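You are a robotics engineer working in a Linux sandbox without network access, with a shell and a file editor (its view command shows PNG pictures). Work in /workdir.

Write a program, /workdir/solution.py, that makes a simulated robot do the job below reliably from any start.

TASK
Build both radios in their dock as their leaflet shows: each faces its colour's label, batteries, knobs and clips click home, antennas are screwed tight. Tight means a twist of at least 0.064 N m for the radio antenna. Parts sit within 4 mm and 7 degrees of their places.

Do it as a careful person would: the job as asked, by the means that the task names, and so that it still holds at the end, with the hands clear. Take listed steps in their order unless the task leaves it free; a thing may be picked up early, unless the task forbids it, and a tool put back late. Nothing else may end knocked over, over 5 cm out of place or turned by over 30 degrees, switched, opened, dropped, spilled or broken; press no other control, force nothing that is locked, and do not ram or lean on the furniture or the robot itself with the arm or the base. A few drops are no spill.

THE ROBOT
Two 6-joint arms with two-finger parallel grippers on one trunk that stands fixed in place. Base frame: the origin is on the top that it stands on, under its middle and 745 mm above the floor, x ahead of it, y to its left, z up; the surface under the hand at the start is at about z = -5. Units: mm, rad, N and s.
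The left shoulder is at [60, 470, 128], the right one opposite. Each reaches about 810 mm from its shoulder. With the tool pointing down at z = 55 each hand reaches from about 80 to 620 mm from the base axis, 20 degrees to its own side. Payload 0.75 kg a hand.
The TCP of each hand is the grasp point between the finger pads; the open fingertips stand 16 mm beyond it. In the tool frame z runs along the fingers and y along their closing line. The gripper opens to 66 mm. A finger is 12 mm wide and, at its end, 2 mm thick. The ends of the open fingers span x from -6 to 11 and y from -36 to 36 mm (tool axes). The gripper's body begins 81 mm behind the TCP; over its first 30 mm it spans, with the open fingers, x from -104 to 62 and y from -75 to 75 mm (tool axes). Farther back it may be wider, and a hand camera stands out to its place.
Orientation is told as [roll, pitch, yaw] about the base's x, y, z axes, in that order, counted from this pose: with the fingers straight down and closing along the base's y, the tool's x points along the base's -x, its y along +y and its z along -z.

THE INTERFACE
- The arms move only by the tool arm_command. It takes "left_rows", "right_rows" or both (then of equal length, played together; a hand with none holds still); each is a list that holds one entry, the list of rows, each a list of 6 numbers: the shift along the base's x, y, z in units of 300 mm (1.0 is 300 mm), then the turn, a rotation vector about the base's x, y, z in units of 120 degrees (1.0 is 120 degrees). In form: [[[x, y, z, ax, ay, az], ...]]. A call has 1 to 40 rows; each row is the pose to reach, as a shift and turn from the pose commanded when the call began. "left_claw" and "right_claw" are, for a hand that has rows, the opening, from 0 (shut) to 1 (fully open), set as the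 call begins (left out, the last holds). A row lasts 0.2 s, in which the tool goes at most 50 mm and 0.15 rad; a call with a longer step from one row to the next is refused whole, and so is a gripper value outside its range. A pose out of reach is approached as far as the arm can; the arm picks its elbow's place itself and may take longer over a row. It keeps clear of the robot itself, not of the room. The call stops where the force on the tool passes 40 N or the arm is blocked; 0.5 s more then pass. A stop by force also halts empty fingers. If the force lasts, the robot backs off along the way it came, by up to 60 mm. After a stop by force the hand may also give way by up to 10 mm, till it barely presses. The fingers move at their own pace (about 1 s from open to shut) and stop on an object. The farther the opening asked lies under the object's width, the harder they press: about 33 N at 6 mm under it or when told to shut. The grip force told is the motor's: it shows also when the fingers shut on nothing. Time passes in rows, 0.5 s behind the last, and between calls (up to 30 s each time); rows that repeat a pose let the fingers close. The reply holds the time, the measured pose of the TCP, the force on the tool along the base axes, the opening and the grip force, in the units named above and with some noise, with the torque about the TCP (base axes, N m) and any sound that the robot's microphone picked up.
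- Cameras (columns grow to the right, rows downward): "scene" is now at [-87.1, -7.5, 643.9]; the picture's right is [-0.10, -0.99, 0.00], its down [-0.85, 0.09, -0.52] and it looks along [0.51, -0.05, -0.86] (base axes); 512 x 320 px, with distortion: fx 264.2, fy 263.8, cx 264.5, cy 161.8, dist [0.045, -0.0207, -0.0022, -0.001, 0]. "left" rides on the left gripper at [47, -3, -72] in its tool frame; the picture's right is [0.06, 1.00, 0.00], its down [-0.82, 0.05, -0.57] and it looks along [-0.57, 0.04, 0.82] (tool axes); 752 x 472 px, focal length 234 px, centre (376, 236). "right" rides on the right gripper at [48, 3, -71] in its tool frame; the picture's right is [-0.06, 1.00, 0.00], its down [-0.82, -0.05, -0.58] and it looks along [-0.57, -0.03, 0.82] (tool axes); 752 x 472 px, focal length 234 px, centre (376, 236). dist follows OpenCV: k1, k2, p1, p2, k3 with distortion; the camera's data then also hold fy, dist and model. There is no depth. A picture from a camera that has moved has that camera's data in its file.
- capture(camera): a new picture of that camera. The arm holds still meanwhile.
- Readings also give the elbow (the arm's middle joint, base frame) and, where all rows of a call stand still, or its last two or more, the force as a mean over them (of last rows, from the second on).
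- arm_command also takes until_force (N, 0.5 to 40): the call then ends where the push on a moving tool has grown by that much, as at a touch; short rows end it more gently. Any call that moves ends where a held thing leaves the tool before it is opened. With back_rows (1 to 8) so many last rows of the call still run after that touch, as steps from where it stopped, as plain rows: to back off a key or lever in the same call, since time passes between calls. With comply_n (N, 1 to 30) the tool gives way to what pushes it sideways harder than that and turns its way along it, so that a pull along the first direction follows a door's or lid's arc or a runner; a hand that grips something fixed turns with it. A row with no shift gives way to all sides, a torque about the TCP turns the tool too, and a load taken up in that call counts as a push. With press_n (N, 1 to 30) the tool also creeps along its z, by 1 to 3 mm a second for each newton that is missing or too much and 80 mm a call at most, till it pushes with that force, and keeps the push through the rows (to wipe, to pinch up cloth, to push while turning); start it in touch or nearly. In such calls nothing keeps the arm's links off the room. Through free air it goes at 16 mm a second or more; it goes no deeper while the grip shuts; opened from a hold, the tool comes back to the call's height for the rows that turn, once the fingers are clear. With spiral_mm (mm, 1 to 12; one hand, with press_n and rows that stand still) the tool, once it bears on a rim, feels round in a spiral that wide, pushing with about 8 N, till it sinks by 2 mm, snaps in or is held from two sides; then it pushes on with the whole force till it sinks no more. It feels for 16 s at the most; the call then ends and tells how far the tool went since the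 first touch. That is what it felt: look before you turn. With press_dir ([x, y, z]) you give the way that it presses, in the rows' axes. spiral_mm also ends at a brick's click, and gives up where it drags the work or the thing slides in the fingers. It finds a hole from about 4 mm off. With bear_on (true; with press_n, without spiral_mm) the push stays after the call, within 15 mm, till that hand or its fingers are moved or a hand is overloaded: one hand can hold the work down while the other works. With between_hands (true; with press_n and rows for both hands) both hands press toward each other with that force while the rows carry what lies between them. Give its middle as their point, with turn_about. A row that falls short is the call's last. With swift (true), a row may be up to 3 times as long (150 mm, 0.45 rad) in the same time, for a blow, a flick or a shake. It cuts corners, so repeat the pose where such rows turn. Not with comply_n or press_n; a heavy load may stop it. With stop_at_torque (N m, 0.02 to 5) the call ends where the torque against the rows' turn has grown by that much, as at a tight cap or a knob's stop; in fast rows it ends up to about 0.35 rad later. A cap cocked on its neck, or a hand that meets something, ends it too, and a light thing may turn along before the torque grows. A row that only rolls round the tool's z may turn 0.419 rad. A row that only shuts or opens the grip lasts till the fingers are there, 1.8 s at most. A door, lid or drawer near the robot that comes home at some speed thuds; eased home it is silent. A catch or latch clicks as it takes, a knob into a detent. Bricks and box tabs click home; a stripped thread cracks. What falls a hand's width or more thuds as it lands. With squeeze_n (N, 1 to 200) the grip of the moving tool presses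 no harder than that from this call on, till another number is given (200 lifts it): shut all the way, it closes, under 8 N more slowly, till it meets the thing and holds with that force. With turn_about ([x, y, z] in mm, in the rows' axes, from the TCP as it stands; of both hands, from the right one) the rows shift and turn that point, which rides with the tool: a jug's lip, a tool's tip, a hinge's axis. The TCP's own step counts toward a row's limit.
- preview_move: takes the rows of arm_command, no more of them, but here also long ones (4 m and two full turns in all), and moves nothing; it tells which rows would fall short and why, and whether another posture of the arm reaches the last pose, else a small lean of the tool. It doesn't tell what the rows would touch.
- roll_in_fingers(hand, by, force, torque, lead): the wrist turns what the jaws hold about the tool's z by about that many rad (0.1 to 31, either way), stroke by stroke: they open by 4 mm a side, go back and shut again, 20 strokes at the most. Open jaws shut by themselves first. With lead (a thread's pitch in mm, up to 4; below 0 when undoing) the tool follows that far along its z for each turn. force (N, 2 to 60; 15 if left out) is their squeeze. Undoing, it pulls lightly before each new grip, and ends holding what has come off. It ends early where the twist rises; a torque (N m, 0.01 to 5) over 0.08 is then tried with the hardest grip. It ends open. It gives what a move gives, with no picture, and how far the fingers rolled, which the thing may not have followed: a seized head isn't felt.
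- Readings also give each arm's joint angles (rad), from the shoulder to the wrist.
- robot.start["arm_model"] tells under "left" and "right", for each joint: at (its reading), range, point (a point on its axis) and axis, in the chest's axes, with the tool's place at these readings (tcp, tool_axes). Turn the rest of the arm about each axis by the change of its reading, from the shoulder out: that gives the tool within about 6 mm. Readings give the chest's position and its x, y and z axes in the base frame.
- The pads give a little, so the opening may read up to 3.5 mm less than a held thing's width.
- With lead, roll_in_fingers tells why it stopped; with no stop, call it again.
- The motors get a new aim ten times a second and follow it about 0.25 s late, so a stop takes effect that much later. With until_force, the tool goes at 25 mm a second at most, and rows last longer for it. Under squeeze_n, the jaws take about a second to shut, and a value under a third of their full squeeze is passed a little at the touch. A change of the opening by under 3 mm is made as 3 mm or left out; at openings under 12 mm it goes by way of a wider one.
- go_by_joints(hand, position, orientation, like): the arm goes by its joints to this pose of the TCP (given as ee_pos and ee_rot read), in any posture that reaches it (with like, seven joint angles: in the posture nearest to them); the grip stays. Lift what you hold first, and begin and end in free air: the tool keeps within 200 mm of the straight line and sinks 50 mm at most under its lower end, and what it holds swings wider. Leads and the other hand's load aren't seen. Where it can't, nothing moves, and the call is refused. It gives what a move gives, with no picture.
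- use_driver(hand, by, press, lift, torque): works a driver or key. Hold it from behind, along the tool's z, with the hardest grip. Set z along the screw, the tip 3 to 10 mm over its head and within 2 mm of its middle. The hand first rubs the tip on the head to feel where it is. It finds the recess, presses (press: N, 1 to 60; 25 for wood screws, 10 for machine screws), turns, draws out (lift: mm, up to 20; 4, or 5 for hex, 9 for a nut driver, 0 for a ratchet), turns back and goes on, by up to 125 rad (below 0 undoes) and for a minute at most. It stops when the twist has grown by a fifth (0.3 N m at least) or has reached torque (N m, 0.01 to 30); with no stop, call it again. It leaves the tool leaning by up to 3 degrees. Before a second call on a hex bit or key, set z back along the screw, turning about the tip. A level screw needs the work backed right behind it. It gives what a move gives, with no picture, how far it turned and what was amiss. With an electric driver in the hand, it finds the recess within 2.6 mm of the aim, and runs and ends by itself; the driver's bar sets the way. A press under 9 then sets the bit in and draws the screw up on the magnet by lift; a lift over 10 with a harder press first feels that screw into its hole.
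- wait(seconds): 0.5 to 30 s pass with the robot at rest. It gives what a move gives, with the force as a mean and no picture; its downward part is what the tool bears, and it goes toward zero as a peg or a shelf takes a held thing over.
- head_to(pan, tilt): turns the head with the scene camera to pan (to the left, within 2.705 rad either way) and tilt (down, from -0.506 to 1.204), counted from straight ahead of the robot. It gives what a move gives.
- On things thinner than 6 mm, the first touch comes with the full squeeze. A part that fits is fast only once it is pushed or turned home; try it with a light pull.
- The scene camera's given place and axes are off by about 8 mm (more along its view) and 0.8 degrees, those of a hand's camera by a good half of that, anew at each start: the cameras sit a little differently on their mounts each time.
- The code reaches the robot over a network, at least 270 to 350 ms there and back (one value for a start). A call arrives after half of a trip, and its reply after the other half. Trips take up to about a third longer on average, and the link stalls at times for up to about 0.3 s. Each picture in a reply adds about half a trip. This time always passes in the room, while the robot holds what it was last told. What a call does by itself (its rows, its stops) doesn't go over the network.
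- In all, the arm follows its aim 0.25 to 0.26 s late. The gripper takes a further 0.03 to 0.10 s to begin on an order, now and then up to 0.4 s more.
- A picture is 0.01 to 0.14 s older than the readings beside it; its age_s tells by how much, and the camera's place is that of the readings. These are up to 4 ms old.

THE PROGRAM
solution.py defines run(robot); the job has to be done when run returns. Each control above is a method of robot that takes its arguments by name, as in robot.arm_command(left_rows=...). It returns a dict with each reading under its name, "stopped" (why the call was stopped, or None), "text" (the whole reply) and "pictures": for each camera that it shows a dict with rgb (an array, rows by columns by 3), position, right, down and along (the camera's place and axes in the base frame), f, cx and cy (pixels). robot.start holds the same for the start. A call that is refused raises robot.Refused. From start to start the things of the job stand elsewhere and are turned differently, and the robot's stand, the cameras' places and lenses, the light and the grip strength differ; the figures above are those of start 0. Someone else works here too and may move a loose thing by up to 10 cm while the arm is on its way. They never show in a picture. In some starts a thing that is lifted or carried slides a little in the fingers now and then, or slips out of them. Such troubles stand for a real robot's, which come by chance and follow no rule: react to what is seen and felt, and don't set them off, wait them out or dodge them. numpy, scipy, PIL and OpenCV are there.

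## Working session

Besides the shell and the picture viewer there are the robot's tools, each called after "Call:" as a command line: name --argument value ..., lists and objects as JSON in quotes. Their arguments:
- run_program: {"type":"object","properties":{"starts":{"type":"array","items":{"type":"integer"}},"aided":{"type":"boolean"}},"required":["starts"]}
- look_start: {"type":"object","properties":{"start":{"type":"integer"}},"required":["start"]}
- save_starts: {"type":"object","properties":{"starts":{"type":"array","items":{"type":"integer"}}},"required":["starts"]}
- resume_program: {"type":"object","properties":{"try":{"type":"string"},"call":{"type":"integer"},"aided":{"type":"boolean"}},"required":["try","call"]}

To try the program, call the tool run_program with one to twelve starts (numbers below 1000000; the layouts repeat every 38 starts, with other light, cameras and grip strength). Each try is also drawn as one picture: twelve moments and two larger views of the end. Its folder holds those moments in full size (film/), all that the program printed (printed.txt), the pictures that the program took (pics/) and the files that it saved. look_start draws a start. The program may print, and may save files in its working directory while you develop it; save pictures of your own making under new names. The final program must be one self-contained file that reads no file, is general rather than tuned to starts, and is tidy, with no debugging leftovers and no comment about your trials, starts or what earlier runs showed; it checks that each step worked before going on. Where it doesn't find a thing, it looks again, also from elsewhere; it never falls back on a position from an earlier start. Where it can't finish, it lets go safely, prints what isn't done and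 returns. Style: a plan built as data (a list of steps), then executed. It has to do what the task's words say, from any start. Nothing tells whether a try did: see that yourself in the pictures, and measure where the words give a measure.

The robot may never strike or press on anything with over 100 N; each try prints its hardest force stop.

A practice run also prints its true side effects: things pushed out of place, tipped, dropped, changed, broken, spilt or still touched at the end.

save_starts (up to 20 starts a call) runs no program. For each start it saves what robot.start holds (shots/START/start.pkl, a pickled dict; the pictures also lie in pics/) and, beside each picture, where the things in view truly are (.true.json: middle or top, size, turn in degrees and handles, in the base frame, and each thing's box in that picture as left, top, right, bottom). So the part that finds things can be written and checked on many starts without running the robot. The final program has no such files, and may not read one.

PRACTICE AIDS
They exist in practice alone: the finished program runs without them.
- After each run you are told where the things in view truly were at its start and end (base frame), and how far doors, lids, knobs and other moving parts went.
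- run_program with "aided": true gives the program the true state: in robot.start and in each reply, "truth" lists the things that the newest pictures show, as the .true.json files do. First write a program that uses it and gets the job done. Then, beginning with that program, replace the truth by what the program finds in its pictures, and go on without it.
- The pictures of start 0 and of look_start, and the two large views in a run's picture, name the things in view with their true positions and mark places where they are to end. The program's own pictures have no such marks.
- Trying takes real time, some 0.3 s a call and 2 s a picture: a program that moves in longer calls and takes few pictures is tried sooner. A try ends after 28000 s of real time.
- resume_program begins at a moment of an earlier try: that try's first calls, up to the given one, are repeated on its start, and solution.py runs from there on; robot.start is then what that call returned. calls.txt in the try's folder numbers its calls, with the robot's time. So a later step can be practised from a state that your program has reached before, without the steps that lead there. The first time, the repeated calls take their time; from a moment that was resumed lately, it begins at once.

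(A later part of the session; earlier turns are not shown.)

Call:
run_program --starts '[8768,8769,8770,8771,8772,8773,8774,8775,8776,8777,8778,8802]'

```text
start 8768: the program ran to its end; ended at 1300 s after 572 calls; force stops 0; side effects: none; picture: runs/070_start8768/film.png
truly, at the start (base frame, mm): yellow radio body middle [229.0, 166.0, 63.0], turned -100.0 degrees; blue radio body middle [372.0, -55.0, 63.0], turned 163.0 degrees; battery pack middle [329.0, 77.0, 12.0], turned -165.0 degrees; grey channel knob middle [356.0, 144.0, 2.0], turned 17.0 degrees; red volume knob middle [338.0, 24.0, 13.0], turned -156.0 degrees; belt clip middle [185.0, 281.0, 8.0], turned -112.0 degrees; radio antenna middle [233.0, 351.0, 47.0], turned -77.0 degrees; battery pack middle [154.0, -112.0, 12.0], turned -42.0 degrees; grey channel knob middle [207.0, -312.0, 12.0], turned -72.0 degrees; red volume knob middle [351.0, -332.0, 13.0], turned 130.0 degrees; belt clip middle [245.0, -283.0, 8.0], turned 119.0 degrees; radio antenna middle [384.0, -323.0, 47.0], turned -77.0 degrees; twin radio dock middle [240.0, -1.0, 25.0], turned -77.0 degrees; white parts board middle [250.0, 1.0, 30.0], turned -77.0 degrees; sauce pump leaflet middle [497.0, 287.0, 127.0], turned -77.0 degrees; radio leaflet middle [582.0, -174.0, 127.0], turned -80.0 degrees
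truly, at the end (base frame, mm): yellow radio body middle [229.0, 48.0, 83.0], turned -79.0 degrees; blue radio body middle [251.0, -50.0, 83.0], turned -79.0 degrees; battery pack middle [239.0, 50.0, 89.0], turned -79.0 degrees; grey channel knob middle [220.0, 45.0, 146.0], turned 115.0 degrees; red volume knob middle [223.0, 27.0, 143.0], turned 127.0 degrees; belt clip middle [242.0, 50.0, 108.0], turned -79.0 degrees; radio antenna middle [216.0, 65.0, 177.0], turned -49.0 degrees; battery pack middle [261.0, -48.0, 89.0], turned -79.0 degrees; grey channel knob middle [242.0, -53.0, 146.0], turned -8.0 degrees; red volume knob middle [245.0, -71.0, 143.0], turned 25.0 degrees; belt clip middle [264.0, -48.0, 108.0], turned -79.0 degrees; radio antenna middle [238.0, -33.0, 177.0], turned 86.0 degrees; sauce pump leaflet middle [497.0, 287.0, 127.0], turned -77.0 degrees
An antenna is tight at 0.126 N m.
An antenna is tight at 0.133 N m.
Both radios are built.

start 8769: the program ran to its end; ended at 1359 s after 606 calls; force stops 0; side effects: none; picture: runs/070_start8769/film.png
truly, at the start (base frame, mm): yellow radio body middle [280.0, 262.0, 61.0], turned 50.0 degrees; blue radio body middle [206.0, -150.0, 61.0], turned 167.0 degrees; battery pack middle [366.0, 222.0, 10.0], turned -24.0 degrees; grey channel knob middle [156.0, 137.0, 9.0], turned -152.0 degrees; red volume knob middle [117.0, 141.0, 1.0], turned -144.0 degrees; belt clip middle [165.0, 202.0, 6.0], turned -118.0 degrees; radio antenna middle [348.0, 332.0, 45.0], turned -101.0 degrees; battery pack middle [108.0, -47.0, 10.0], turned -5.0 degrees; grey channel knob middle [174.0, -286.0, 9.0], turned -36.0 degrees; red volume knob middle [255.0, -177.0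, 11.0], turned -108.0 degrees; belt clip middle [147.0, -341.0, 6.0], turned 84.0 degrees; radio antenna middle [214.0, -344.0, 45.0], turned -101.0 degrees; radio leaflet middle [423.0, -312.0, 125.0], turned -103.0 degrees; sauce pump leaflet middle [564.0, 167.0, 125.0], turned -101.0 degrees
truly, at the end (base frame, mm): yellow radio body middle [222.0, 56.0, 81.0], turned -103.0 degrees; blue radio body middle [202.0, -42.0, 81.0], turned -102.0 degrees; battery pack middle [232.0, 54.0, 87.0], turned -103.0 degrees; grey channel knob middle [213.0, 57.0, 143.0], turned -78.0 degrees; red volume knob middle [209.0, 39.0, 141.0], turned -55.0 degrees; belt clip middle [235.0, 53.0, 106.0], turned -103.0 degrees; radio antenna middle [217.0, 77.0, 175.0], turned -11.0 degrees; grey channel knob middle [193.0, -41.0, 143.0], turned 137.0 degrees; red volume knob middle [189.0, -60.0, 141.0], turned -64.0 degrees; belt clip middle [215.0, -45.0, 106.0], turned -102.0 degrees; radio antenna middle [197.0, -22.0, 175.0], turned 158.0 degrees; radio leaflet middle [423.0, -312.0, 125.0], turned -103.0 degrees
Setback: the right arm was stopped in row 30 (right hand): the held thing left the tool; the commanded pose is now the measured one.
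An antenna is tight at 0.122 N m.
An antenna is tight at 0.110 N m.
Both radios are built.

start 8770: the program ran to its end; ended at 1483 s after 673 calls; force stops 0; side effects: none; picture: runs/070_start8770/film.png
truly, at the start (base frame, mm): yellow radio body middle [488.0, -9.0, 16.0], turned 36.0 degrees; blue radio body middle [195.0, -108.0, 63.0], turned -2.0 degrees; battery pack middle [418.0, 254.0, 11.0], turned -127.0 degrees; grey channel knob middle [410.0, -6.0, 11.0], turned 67.0 degrees; red volume knob middle [399.0, 172.0, 12.0], turned 151.0 degrees; belt clip middle [412.0, 356.0, 3.0], turned -47.0 degrees; radio antenna middle [347.0, 337.0, 46.0], turned -86.0 degrees; battery pack middle [231.0, -380.0, 12.0], turned -65.0 degrees; grey channel knob middle [354.0, -321.0, 11.0], turned -16.0 degrees; red volume knob middle [204.0, 49.0, 12.0], turned -55.0 degrees; belt clip middle [247.0, -178.0, 7.0], turned 82.0 degrees; radio antenna middle [390.0, -352.0, 46.0], turned -86.0 degrees; twin radio dock middle [299.0, -12.0, 25.0], turned -86.0 degrees; white parts board middle [309.0, -11.0, 30.0], turned -86.0 degrees; sauce pump leaflet middle [598.0, 232.0, 126.0], turned -86.0 degrees; radio leaflet middle [573.0, -235.0, 126.0], turned -82.0 degrees
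truly, at the end (base frame, mm): yellow radio body middle [296.0, 38.0, 83.0], turned -89.0 degrees; blue radio body middle [301.0, -62.0, 83.0], turned -86.0 degrees; battery pack middle [307.0, 38.0, 89.0], turned -88.0 degrees; grey channel knob middle [287.0, 37.0, 145.0], turned -98.0 degrees; red volume knob middle [287.0, 18.0, 143.0], turned -17.0 degrees; belt clip middle [309.0, 39.0, 107.0], turned -88.0 degrees; radio antenna middle [286.0, 57.0, 177.0], turned 137.0 degrees; battery pack middle [312.0, -62.0, 89.0], turned -86.0 degrees; grey channel knob middle [292.0, -64.0, 145.0], turned -147.0 degrees; red volume knob middle [293.0, -82.0, 143.0], turned 64.0 degrees; belt clip middle [314.0, -62.0, 107.0], turned -87.0 degrees; radio antenna middle [291.0, -44.0, 177.0], turned -162.0 degrees; radio leaflet middle [570.0, -235.0, 126.0], turned -81.0 degrees
An antenna is tight at 0.181 N m.
An antenna is tight at 0.140 N m.
Both radios are built.

start 8771: the program ran to its end; ended at 1364 s after 630 calls; force stops 0; side effects: none; picture: runs/070_start8771/film.png
truly, at the start (base frame, mm): yellow radio body middle [195.0, 107.0, 62.0], turned -28.0 degrees; blue radio body middle [422.0, -144.0, 62.0], turned -64.0 degrees; battery pack middle [257.0, 334.0, 8.0], turned -87.0 degrees; grey channel knob middle [395.0, -50.0, 11.0], turned 88.0 degrees; red volume knob middle [376.0, 181.0, 12.0], turned 165.0 degrees; belt clip middle [285.0, 201.0, 7.0], turned 17.0 degrees; radio antenna middle [336.0, 294.0, 46.0], turned -85.0 degrees; battery pack middle [420.0, -285.0, 11.0], turned -156.0 degrees; grey channel knob middle [332.0, -245.0, 11.0], turned 140.0 degrees; red volume knob middle [212.0, -230.0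, 12.0], turned 23.0 degrees; belt clip middle [285.0, -285.0, 7.0], turned -92.0 degrees; radio antenna middle [394.0, -393.0, 46.0], turned -85.0 degrees; twin radio dock middle [296.0, -56.0, 24.0], turned -85.0 degrees; white parts board middle [305.0, -55.0, 29.0], turned -85.0 degrees; sauce pump leaflet middle [589.0, 195.0, 126.0], turned -85.0 degrees; radio leaflet middle [587.0, -277.0, 126.0], turned -84.0 degrees
truly, at the end (base frame, mm): yellow radio body middle [291.0, -6.0, 82.0], turned -87.0 degrees; blue radio body middle [300.0, -106.0, 82.0], turned -87.0 degrees; battery pack middle [302.0, -5.0, 88.0], turned -88.0 degrees; grey channel knob middle [282.0, -7.0, 144.0], turned 35.0 degrees; red volume knob middle [283.0, -26.0, 142.0], turned -4.0 degrees; belt clip middle [304.0, -5.0, 107.0], turned -87.0 degrees; radio antenna middle [281.0, 13.0, 176.0], turned -166.0 degrees; battery pack middle [310.0, -105.0, 88.0], turned -88.0 degrees; grey channel knob middle [291.0, -107.0, 144.0], turned 155.0 degrees; red volume knob middle [291.0, -126.0, 142.0], turned -82.0 degrees; belt clip middle [313.0, -105.0, 107.0], turned -88.0 degrees; radio antenna middle [290.0, -87.0, 176.0], turned 47.0 degrees; radio leaflet middle [587.0, -277.0, 126.0], turned -84.0 degrees
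Setback: the battery is not where it was.
Setback: the battery is not where it was.
An antenna is tight at 0.138 N m.
An antenna is tight at 0.120 N m.
Both radios are built.

start 8772: the program ran to its end; ended at 1445 s after 632 calls; force stops 0; side effects: none; picture: runs/070_start8772/film.png
truly, at the start (base frame, mm): yellow radio body middle [377.0, -6.0, 67.0], turned -171.0 degrees; blue radio body middle [303.0, -240.0, 67.0], turned -62.0 degrees; battery pack middle [328.0, 170.0, 16.0], turned -1.0 degrees; grey channel knob middle [373.0, -67.0, 15.0], turned -93.0 degrees; red volume knob middle [81.0, 298.0, 17.0], turned 96.0 degrees; belt clip middle [364.0, 81.0, 7.0], turned -60.0 degrees; radio antenna middle [245.0, 331.0, 51.0], turned -76.0 degrees; battery pack middle [414.0, -384.0, 14.0], turned -102.0 degrees; grey channel knob middle [369.0, -326.0, 15.0], turned -23.0 degrees; red volume knob middle [232.0, -212.0, 17.0], turned 96.0 degrees; belt clip middle [426.0, -159.0, 12.0], turned 173.0 degrees; radio antenna middle [409.0, -339.0, 51.0], turned -76.0 degrees; twin radio dock middle [259.0, -20.0, 29.0], turned -76.0 degrees; white parts board middle [268.0, -18.0, 34.0], turned -76.0 degrees; sauce pump leaflet middle [510.0, 273.0, 131.0], turned -76.0 degrees; radio leaflet middle [609.0, -240.0, 131.0], turned -81.0 degrees
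truly, at the end (base frame, mm): yellow radio body middle [247.0, 28.0, 87.0], turned -78.0 degrees; blue radio body middle [270.0, -70.0, 87.0], turned -76.0 degrees; battery pack middle [258.0, 30.0, 93.0], turned -78.0 degrees; grey channel knob middle [238.0, 25.0, 149.0], turned -109.0 degrees; red volume knob middle [242.0, 7.0, 147.0], turned 19.0 degrees; belt clip middle [260.0, 31.0, 112.0], turned -78.0 degrees; radio antenna middle [234.0, 45.0, 181.0], turned 119.0 degrees; battery pack middle [280.0, -68.0, 93.0], turned -77.0 degrees; grey channel knob middle [261.0, -73.0, 149.0], turned -116.0 degrees; red volume knob middle [266.0, -91.0, 147.0], turned -131.0 degrees; belt clip middle [283.0, -67.0, 112.0], turned -76.0 degrees; radio antenna middle [257.0, -54.0, 181.0], turned -136.0 degrees; sauce pump leaflet middle [510.0, 273.0, 131.0], turned -76.0 degrees
Setback: the grey knob lies the other way round.
Setback: the clip is not where it was.
An antenna is tight at 0.161 N m.
An antenna is tight at 0.154 N m.
Both radios are built.

start 8773: the program ran to its end; ended at 1351 s after 591 calls; force stops 0; side effects: none; picture: runs/070_start8773/film.png
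truly, at the start (base frame, mm): yellow radio body middle [327.0, 96.0, 62.0], turned -45.0 degrees; blue radio body middle [113.0, 17.0, 62.0], turned -20.0 degrees; battery pack middle [91.0, 297.0, 11.0], turned -19.0 degrees; grey channel knob middle [220.0, 183.0, 11.0], turned 33.0 degrees; red volume knob middle [289.0, 377.0, 12.0], turned 168.0 degrees; belt clip middle [299.0, 241.0, 6.0], turned 122.0 degrees; radio antenna middle [238.0, 344.0, 46.0], turned -81.0 degrees; battery pack middle [259.0, -175.0, 11.0], turned -173.0 degrees; grey channel knob middle [310.0, -339.0, 11.0], turned -4.0 degrees; red volume knob middle [209.0, -351.0, 12.0], turned -157.0 degrees; belt clip middle [199.0, -294.0, 7.0], turned 102.0 degrees; radio antenna middle [342.0, -338.0, 46.0], turned -81.0 degrees; sauce pump leaflet middle [497.0, 263.0, 126.0], turned -81.0 degrees; twin radio dock middle [221.0, -7.0, 24.0], turned -81.0 degrees; white parts board middle [231.0, -6.0, 29.0], turned -81.0 degrees; radio leaflet middle [555.0, -203.0, 126.0], turned -84.0 degrees
truly, at the end (base frame, mm): yellow radio body middle [213.0, 42.0, 82.0], turned -83.0 degrees; blue radio body middle [228.0, -58.0, 82.0], turned -81.0 degrees; battery pack middle [224.0, 43.0, 88.0], turned -83.0 degrees; grey channel knob middle [204.0, 40.0, 144.0], turned -24.0 degrees; red volume knob middle [207.0, 21.0, 142.0], turned 17.0 degrees; belt clip middle [226.0, 43.0, 107.0], turned -83.0 degrees; radio antenna middle [202.0, 60.0, 176.0], turned 52.0 degrees; battery pack middle [238.0, -56.0, 88.0], turned -81.0 degrees; grey channel knob middle [219.0, -60.0, 144.0], turned -16.0 degrees; red volume knob middle [222.0, -78.0, 142.0], turned -81.0 degrees; belt clip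 middle [241.0, -56.0, 107.0], turned -82.0 degrees; radio antenna middle [216.0, -40.0, 176.0], turned 70.0 degrees; sauce pump leaflet middle [497.0, 263.0, 126.0], turned -81.0 degrees; radio leaflet middle [555.0, -203.0, 126.0], turned -84.0 degrees
An antenna is tight at 0.151 N m.
An antenna is tight at 0.161 N m.
Both radios are built.

start 8774: the program ran to its end; ended at 1553 s after 720 calls; force stops 0; side effects: none; picture: runs/070_start8774/film.png
truly, at the start (base frame, mm): yellow radio body middle [188.0, 260.0, 63.0], turned 15.0 degrees; blue radio body middle [72.0, -201.0, 63.0], turned 85.0 degrees; battery pack middle [391.0, 105.0, 11.0], turned 143.0 degrees; grey channel knob middle [357.0, 207.0, 11.0], turned -103.0 degrees; red volume knob middle [455.0, 270.0, 1.0], turned -104.0 degrees; belt clip middle [349.0, 389.0, 4.0], turned -49.0 degrees; radio antenna middle [383.0, 340.0, 47.0], turned -104.0 degrees; battery pack middle [127.0, 33.0, 12.0], turned 110.0 degrees; grey channel knob middle [103.0, -73.0, 11.0], turned 142.0 degrees; red volume knob middle [249.0, -398.0, 1.0], turned 165.0 degrees; belt clip middle [199.0, -194.0, 8.0], turned -165.0 degrees; radio antenna middle [216.0, -330.0, 47.0], turned -104.0 degrees; twin radio dock middle [231.0, 22.0, 25.0], turned -104.0 degrees; white parts board middle [241.0, 19.0, 30.0], turned -104.0 degrees; sauce pump leaflet middle [590.0, 164.0, 127.0], turned -104.0 degrees; radio leaflet middle [428.0, -253.0, 127.0], turned -107.0 degrees
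truly, at the end (base frame, mm): yellow radio body middle [243.0, 70.0, 83.0], turned -106.0 degrees; blue radio body middle [218.0, -28.0, 83.0], turned -104.0 degrees; battery pack middle [253.0, 67.0, 89.0], turned -106.0 degrees; grey channel knob middle [234.0, 72.0, 145.0], turned -123.0 degrees; red volume knob middle [229.0, 54.0, 143.0], turned -44.0 degrees; belt clip middle [256.0, 66.0, 108.0], turned -106.0 degrees; radio antenna middle [240.0, 91.0, 177.0], turned -61.0 degrees; grey channel knob middle [209.0, -26.0, 145.0], turned -79.0 degrees; red volume knob middle [205.0, -44.0, 143.0], turned 130.0 degrees; belt clip middle [231.0, -31.0, 108.0], turned -105.0 degrees; radio antenna middle [214.0, -7.0, 177.0], turned 121.0 degrees; radio leaflet middle [428.0, -253.0, 127.0], turned -107.0 degrees
Setback: the red knob lies the other way round.
Setback: the red knob is not where it was.
An antenna is tight at 0.108 N m.
An antenna is tight at 0.146 N m.
Both radios are built.

start 8775: the program ran to its end; ended at 1525 s after 660 calls; force stops 0; side effects: none; picture: runs/070_start8775/film.png
truly, at the start (base frame, mm): yellow radio body middle [173.0, 268.0, 67.0], turned 170.0 degrees; blue radio body middle [190.0, -67.0, 67.0], turned 40.0 degrees; battery pack middle [406.0, -5.0, 16.0], turned -3.0 degrees; grey channel knob middle [348.0, 98.0, 15.0], turned -150.0 degrees; red volume knob middle [298.0, 361.0, 5.0], turned 172.0 degrees; belt clip middle [298.0, 192.0, 11.0], turned 122.0 degrees; radio antenna middle [338.0, 304.0, 50.0], turned -85.0 degrees; battery pack middle [437.0, -321.0, 16.0], turned -2.0 degrees; grey channel knob middle [257.0, -181.0, 15.0], turned 103.0 degrees; red volume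 knob middle [325.0, -443.0, 5.0], turned 4.0 degrees; belt clip middle [423.0, -235.0, 5.0], turned 101.0 degrees; radio antenna middle [394.0, -384.0, 50.0], turned -85.0 degrees; twin radio dock middle [296.0, -46.0, 29.0], turned -85.0 degrees; white parts board middle [306.0, -45.0, 34.0], turned -85.0 degrees; sauce pump leaflet middle [590.0, 204.0, 130.0], turned -85.0 degrees; radio leaflet middle [588.0, -237.0, 130.0], turned -86.0 degrees
truly, at the end (base frame, mm): yellow radio body middle [292.0, 4.0, 87.0], turned -87.0 degrees; blue radio body middle [300.0, -96.0, 87.0], turned -87.0 degrees; battery pack middle [302.0, 4.0, 93.0], turned -87.0 degrees; grey channel knob middle [283.0, 2.0, 149.0], turned 136.0 degrees; red volume knob middle [284.0, -16.0, 146.0], turned 108.0 degrees; belt clip middle [305.0, 4.0, 111.0], turned -87.0 degrees; radio antenna middle [282.0, 22.0, 180.0], turned -133.0 degrees; battery pack middle [310.0, -96.0, 93.0], turned -88.0 degrees; grey channel knob middle [291.0, -98.0, 149.0], turned -24.0 degrees; red volume knob middle [292.0, -116.0, 146.0], turned 94.0 degrees; belt clip middle [313.0, -96.0, 111.0], turned -88.0 degrees; radio antenna middle [290.0, -78.0, 180.0], turned -176.0 degrees; radio leaflet middle [588.0, -237.0, 130.0], turned -86.0 degrees
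Setback: the grey knob is not where it was.
An antenna is tight at 0.160 N m.
An antenna is tight at 0.187 N m.
Both radios are built.

start 8776: the program ran to its end; ended at 1353 s after 621 calls; force stops 0; side effects: none; picture: runs/070_start8776/film.png
truly, at the start (base frame, mm): yellow radio body middle [213.0, 212.0, 65.0], turned -37.0 degrees; blue radio body middle [109.0, -173.0, 65.0], turned -125.0 degrees; battery pack middle [252.0, 292.0, 14.0], turned -147.0 degrees; grey channel knob middle [174.0, 123.0, 13.0], turned 26.0 degrees; red volume knob middle [352.0, 72.0, 14.0], turned 132.0 degrees; belt clip middle [289.0, 194.0, 9.0], turned -8.0 degrees; radio antenna middle [373.0, 337.0, 48.0], turned -101.0 degrees; battery pack middle [273.0, -210.0, 14.0], turned -119.0 degrees; grey channel knob middle [95.0, -321.0, 13.0], turned 12.0 degrees; red volume knob middle [346.0, -58.0, 14.0], turned -102.0 degrees; belt clip middle [148.0, -357.0, 9.0], turned -106.0 degrees; radio antenna middle [247.0, -341.0, 48.0], turned -101.0 degrees; radio leaflet middle [484.0, -300.0, 128.0], turned -101.0 degrees; sauce pump leaflet middle [590.0, 174.0, 128.0], turned -101.0 degrees; twin radio dock middle [241.0, 11.0, 27.0], turned -101.0 degrees
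truly, at the end (base frame, mm): yellow radio body middle [250.0, 59.0, 85.0], turned -102.0 degrees; blue radio body middle [231.0, -39.0, 85.0], turned -100.0 degrees; battery pack middle [260.0, 57.0, 91.0], turned -102.0 degrees; grey channel knob middle [241.0, 60.0, 147.0], turned -162.0 degrees; red volume knob middle [237.0, 42.0, 144.0], turned 24.0 degrees; belt clip middle [263.0, 57.0, 109.0], turned -102.0 degrees; radio antenna middle [245.0, 80.0, 178.0], turned 107.0 degrees; battery pack middle [241.0, -41.0, 91.0], turned -100.0 degrees; grey channel knob middle [222.0, -39.0, 147.0], turned 96.0 degrees; red volume knob middle [219.0, -57.0, 144.0], turned 49.0 degrees; belt clip middle [244.0, -42.0, 109.0], turned -101.0 degrees; radio antenna middle [225.0, -19.0, 178.0], turned 124.0 degrees; radio leaflet middle [484.0, -300.0, 128.0], turned -101.0 degrees
An antenna is tight at 0.150 N m.
An antenna is tight at 0.121 N m.
Both radios are built.

start 8777: the program ran to its end; ended at 1285 s after 592 calls; force stops 0; side effects: none; picture: runs/070_start8777/film.png
truly, at the start (base frame, mm): yellow radio body middle [110.0, 69.0, 67.0], turned -133.0 degrees; blue radio body middle [83.0, -57.0, 67.0], turned -86.0 degrees; battery pack middle [173.0, 260.0, 16.0], turned -158.0 degrees; grey channel knob middle [220.0, 253.0, 16.0], turned 95.0 degrees; red volume knob middle [368.0, 201.0, 17.0], turned -78.0 degrees; belt clip middle [318.0, 230.0, 21.0], turned 74.0 degrees; radio antenna middle [349.0, 328.0, 51.0], turned -103.0 degrees; battery pack middle [174.0, -196.0, 16.0], turned -4.0 degrees; grey channel knob middle [353.0, 43.0, 10.0], turned -18.0 degrees; red volume knob middle [167.0, -243.0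, 17.0], turned 128.0 degrees; belt clip middle [233.0, -354.0, 12.0], turned 162.0 degrees; radio antenna middle [191.0, -344.0, 51.0], turned -103.0 degrees; twin radio dock middle [202.0, 8.0, 29.0], turned -103.0 degrees; white parts board middle [211.0, 5.0, 34.0], turned -103.0 degrees; radio leaflet middle [422.0, -269.0, 131.0], turned -101.0 degrees; sauce pump leaflet middle [558.0, 155.0, 131.0], turned -103.0 degrees
truly, at the end (base frame, mm): yellow radio body middle [213.0, 56.0, 87.0], turned -105.0 degrees; blue radio body middle [190.0, -41.0, 87.0], turned -105.0 degrees; battery pack middle [223.0, 54.0, 93.0], turned -104.0 degrees; grey channel knob middle [204.0, 58.0, 149.0], turned -118.0 degrees; red volume knob middle [199.0, 40.0, 147.0], turned -171.0 degrees; belt clip middle [226.0, 53.0, 112.0], turned -104.0 degrees; radio antenna middle [209.0, 77.0, 181.0], turned -104.0 degrees; battery pack middle [200.0, -44.0, 93.0], turned -105.0 degrees; grey channel knob middle [181.0, -40.0, 149.0], turned 168.0 degrees; red volume knob middle [176.0, -58.0, 147.0], turned -129.0 degrees; belt clip middle [202.0, -44.0, 112.0], turned -106.0 degrees; radio antenna middle [186.0, -20.0, 181.0], turned -30.0 degrees; radio leaflet middle [422.0, -269.0, 131.0], turned -101.0 degrees
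An antenna is tight at 0.119 N m.
An antenna is tight at 0.189 N m.
Both radios are built.

start 8778: the program ran to its end; ended at 1609 s after 749 calls; force stops 0; side effects: none; picture: runs/070_start8778/film.png
truly, at the start (base frame, mm): yellow radio body middle [509.0, 18.0, 25.0], turned -131.0 degrees; blue radio body middle [236.0, -388.0, 16.0], turned 40.0 degrees; battery pack middle [382.0, 341.0, 10.0], turned -39.0 degrees; grey channel knob middle [355.0, 296.0, 9.0], turned -119.0 degrees; red volume knob middle [395.0, 406.0, 10.0], turned -73.0 degrees; belt clip middle [443.0, 135.0, -1.0], turned 90.0 degrees; radio antenna middle [431.0, 381.0, 44.0], turned -97.0 degrees; battery pack middle [303.0, -319.0, 10.0], turned 174.0 degrees; grey channel knob middle [144.0, 16.0, -1.0], turned 150.0 degrees; red volume knob middle [409.0, -229.0, 10.0], turned -160.0 degrees; belt clip middle [269.0, -213.0, 5.0], turned 86.0 degrees; radio antenna middle [347.0, -304.0, 44.0], turned -97.0 degrees; twin radio dock middle [320.0, 47.0, 23.0], turned -97.0 degrees; white parts board middle [330.0, 46.0, 28.0], turned -97.0 degrees; radio leaflet middle [593.0, -239.0, 124.0], turned -96.0 degrees; sauce pump leaflet middle [659.0, 232.0, 124.0], turned -97.0 degrees
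truly, at the end (base frame, mm): yellow radio body middle [326.0, 97.0, 81.0], turned -99.0 degrees; blue radio body middle [314.0, -2.0, 81.0], turned -99.0 degrees; battery pack middle [336.0, 95.0, 87.0], turned -99.0 degrees; grey channel knob middle [317.0, 97.0, 143.0], turned 112.0 degrees; red volume knob middle [314.0, 79.0, 140.0], turned -151.0 degrees; belt clip middle [339.0, 95.0, 105.0], turned -99.0 degrees; radio antenna middle [320.0, 117.0, 174.0], turned -34.0 degrees; battery pack middle [323.0, -4.0, 87.0], turned -99.0 degrees; grey channel knob middle [305.0, -2.0, 143.0], turned -39.0 degrees; red volume knob middle [302.0, -20.0, 140.0], turned -57.0 degrees; belt clip middle [327.0, -4.0, 105.0], turned -99.0 degrees; radio antenna middle [308.0, 18.0, 174.0], turned -143.0 degrees
An antenna is tight at 0.140 N m.
An antenna is tight at 0.165 N m.
Both radios are built.

start 8802: the program ran to its end; ended at 2082 s after 835 calls; force stops 0; side effects: none; picture: runs/070_start8802/film.png
truly, at the start (base frame, mm): yellow radio body middle [340.0, 130.0, 69.0], turned -82.0 degrees; blue radio body middle [338.0, -280.0, 69.0], turned 73.0 degrees; battery pack middle [213.0, 23.0, 18.0], turned -38.0 degrees; grey channel knob middle [443.0, -57.0, 17.0], turned -9.0 degrees; red volume knob middle [427.0, 298.0, 18.0], turned 51.0 degrees; belt clip middle [279.0, 196.0, 13.0], turned -179.0 degrees; radio antenna middle [408.0, 268.0, 52.0], turned -94.0 degrees; battery pack middle [427.0, -296.0, 18.0], turned 63.0 degrees; grey channel knob middle [177.0, -362.0, 7.0], turned -180.0 degrees; red volume knob middle [267.0, -444.0, 18.0], turned 51.0 degrees; belt clip middle [202.0, -177.0, 7.0], turned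 -114.0 degrees; radio antenna middle [365.0, -421.0, 52.0], turned -94.0 degrees; twin radio dock middle [317.0, -72.0, 31.0], turned -94.0 degrees; white parts board middle [327.0, -73.0, 36.0], turned -94.0 degrees; sauce pump leaflet middle [644.0, 133.0, 132.0], turned -94.0 degrees; radio leaflet middle [601.0, -324.0, 132.0], turned -94.0 degrees
truly, at the end (base frame, mm): yellow radio body middle [320.0, -22.0, 89.0], turned -95.0 degrees; blue radio body middle [314.0, -122.0, 89.0], turned -96.0 degrees; battery pack middle [330.0, -23.0, 95.0], turned -95.0 degrees; grey channel knob middle [311.0, -22.0, 151.0], turned -84.0 degrees; red volume knob middle [309.0, -41.0, 148.0], turned -146.0 degrees; belt clip middle [333.0, -23.0, 113.0], turned -96.0 degrees; radio antenna middle [312.0, -2.0, 182.0], turned 160.0 degrees; battery pack middle [324.0, -123.0, 95.0], turned -96.0 degrees; grey channel knob middle [305.0, -122.0, 151.0], turned 174.0 degrees; red volume knob middle [303.0, -141.0, 148.0], turned 18.0 degrees; belt clip middle [327.0, -123.0, 113.0], turned -96.0 degrees; radio antenna middle [306.0, -102.0, 182.0], turned -125.0 degrees; radio leaflet middle [601.0, -324.0, 132.0], turned -94.0 degrees
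Setback: no grey knob was found.
An antenna is tight at 0.124 N m.
An antenna is tight at 0.149 N m.
Both radios are built.
```

```bash
cd /workdir; python - <<'EOF'
import glob,cv2,numpy as np
rows=[]
for s in (8769,8774):
    P=sorted(glob.glob(f'runs/070_start{s}/pics/*.png'),key=lambda x:int(x.split('/')[-1].split('_')[0]))
    rows.append(np.hstack([cv2.imread(P[k])[:330,130:630] for k in (-7,-4,-1)]))
cv2.imwrite('pics/a.png',np.vstack(rows))
EOF
cmp solution.py runs/070_start8802/solution.py && echo same; grep -n -i "debug\|trial\b\|earlier\|layout\|open(\|pickle\|truth" solution.py
```

```text
same
```

View /workdir/pics/a.png

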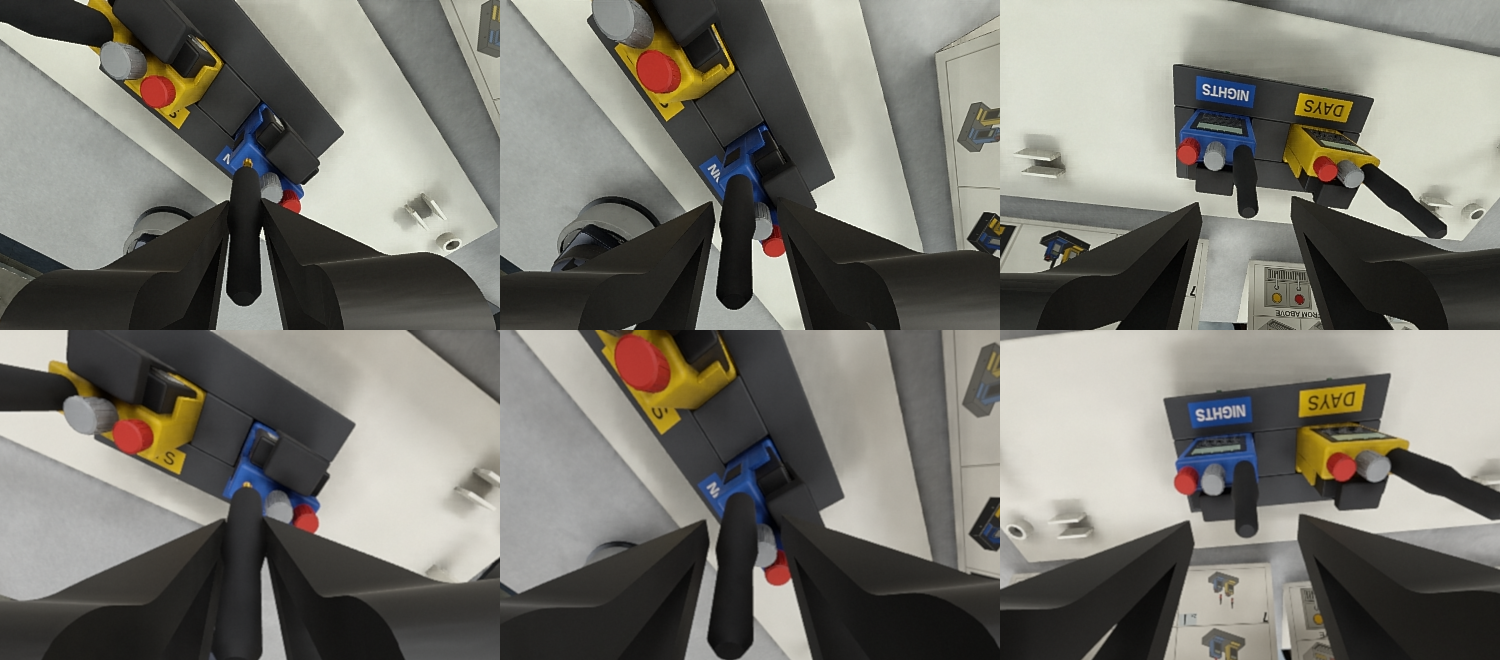

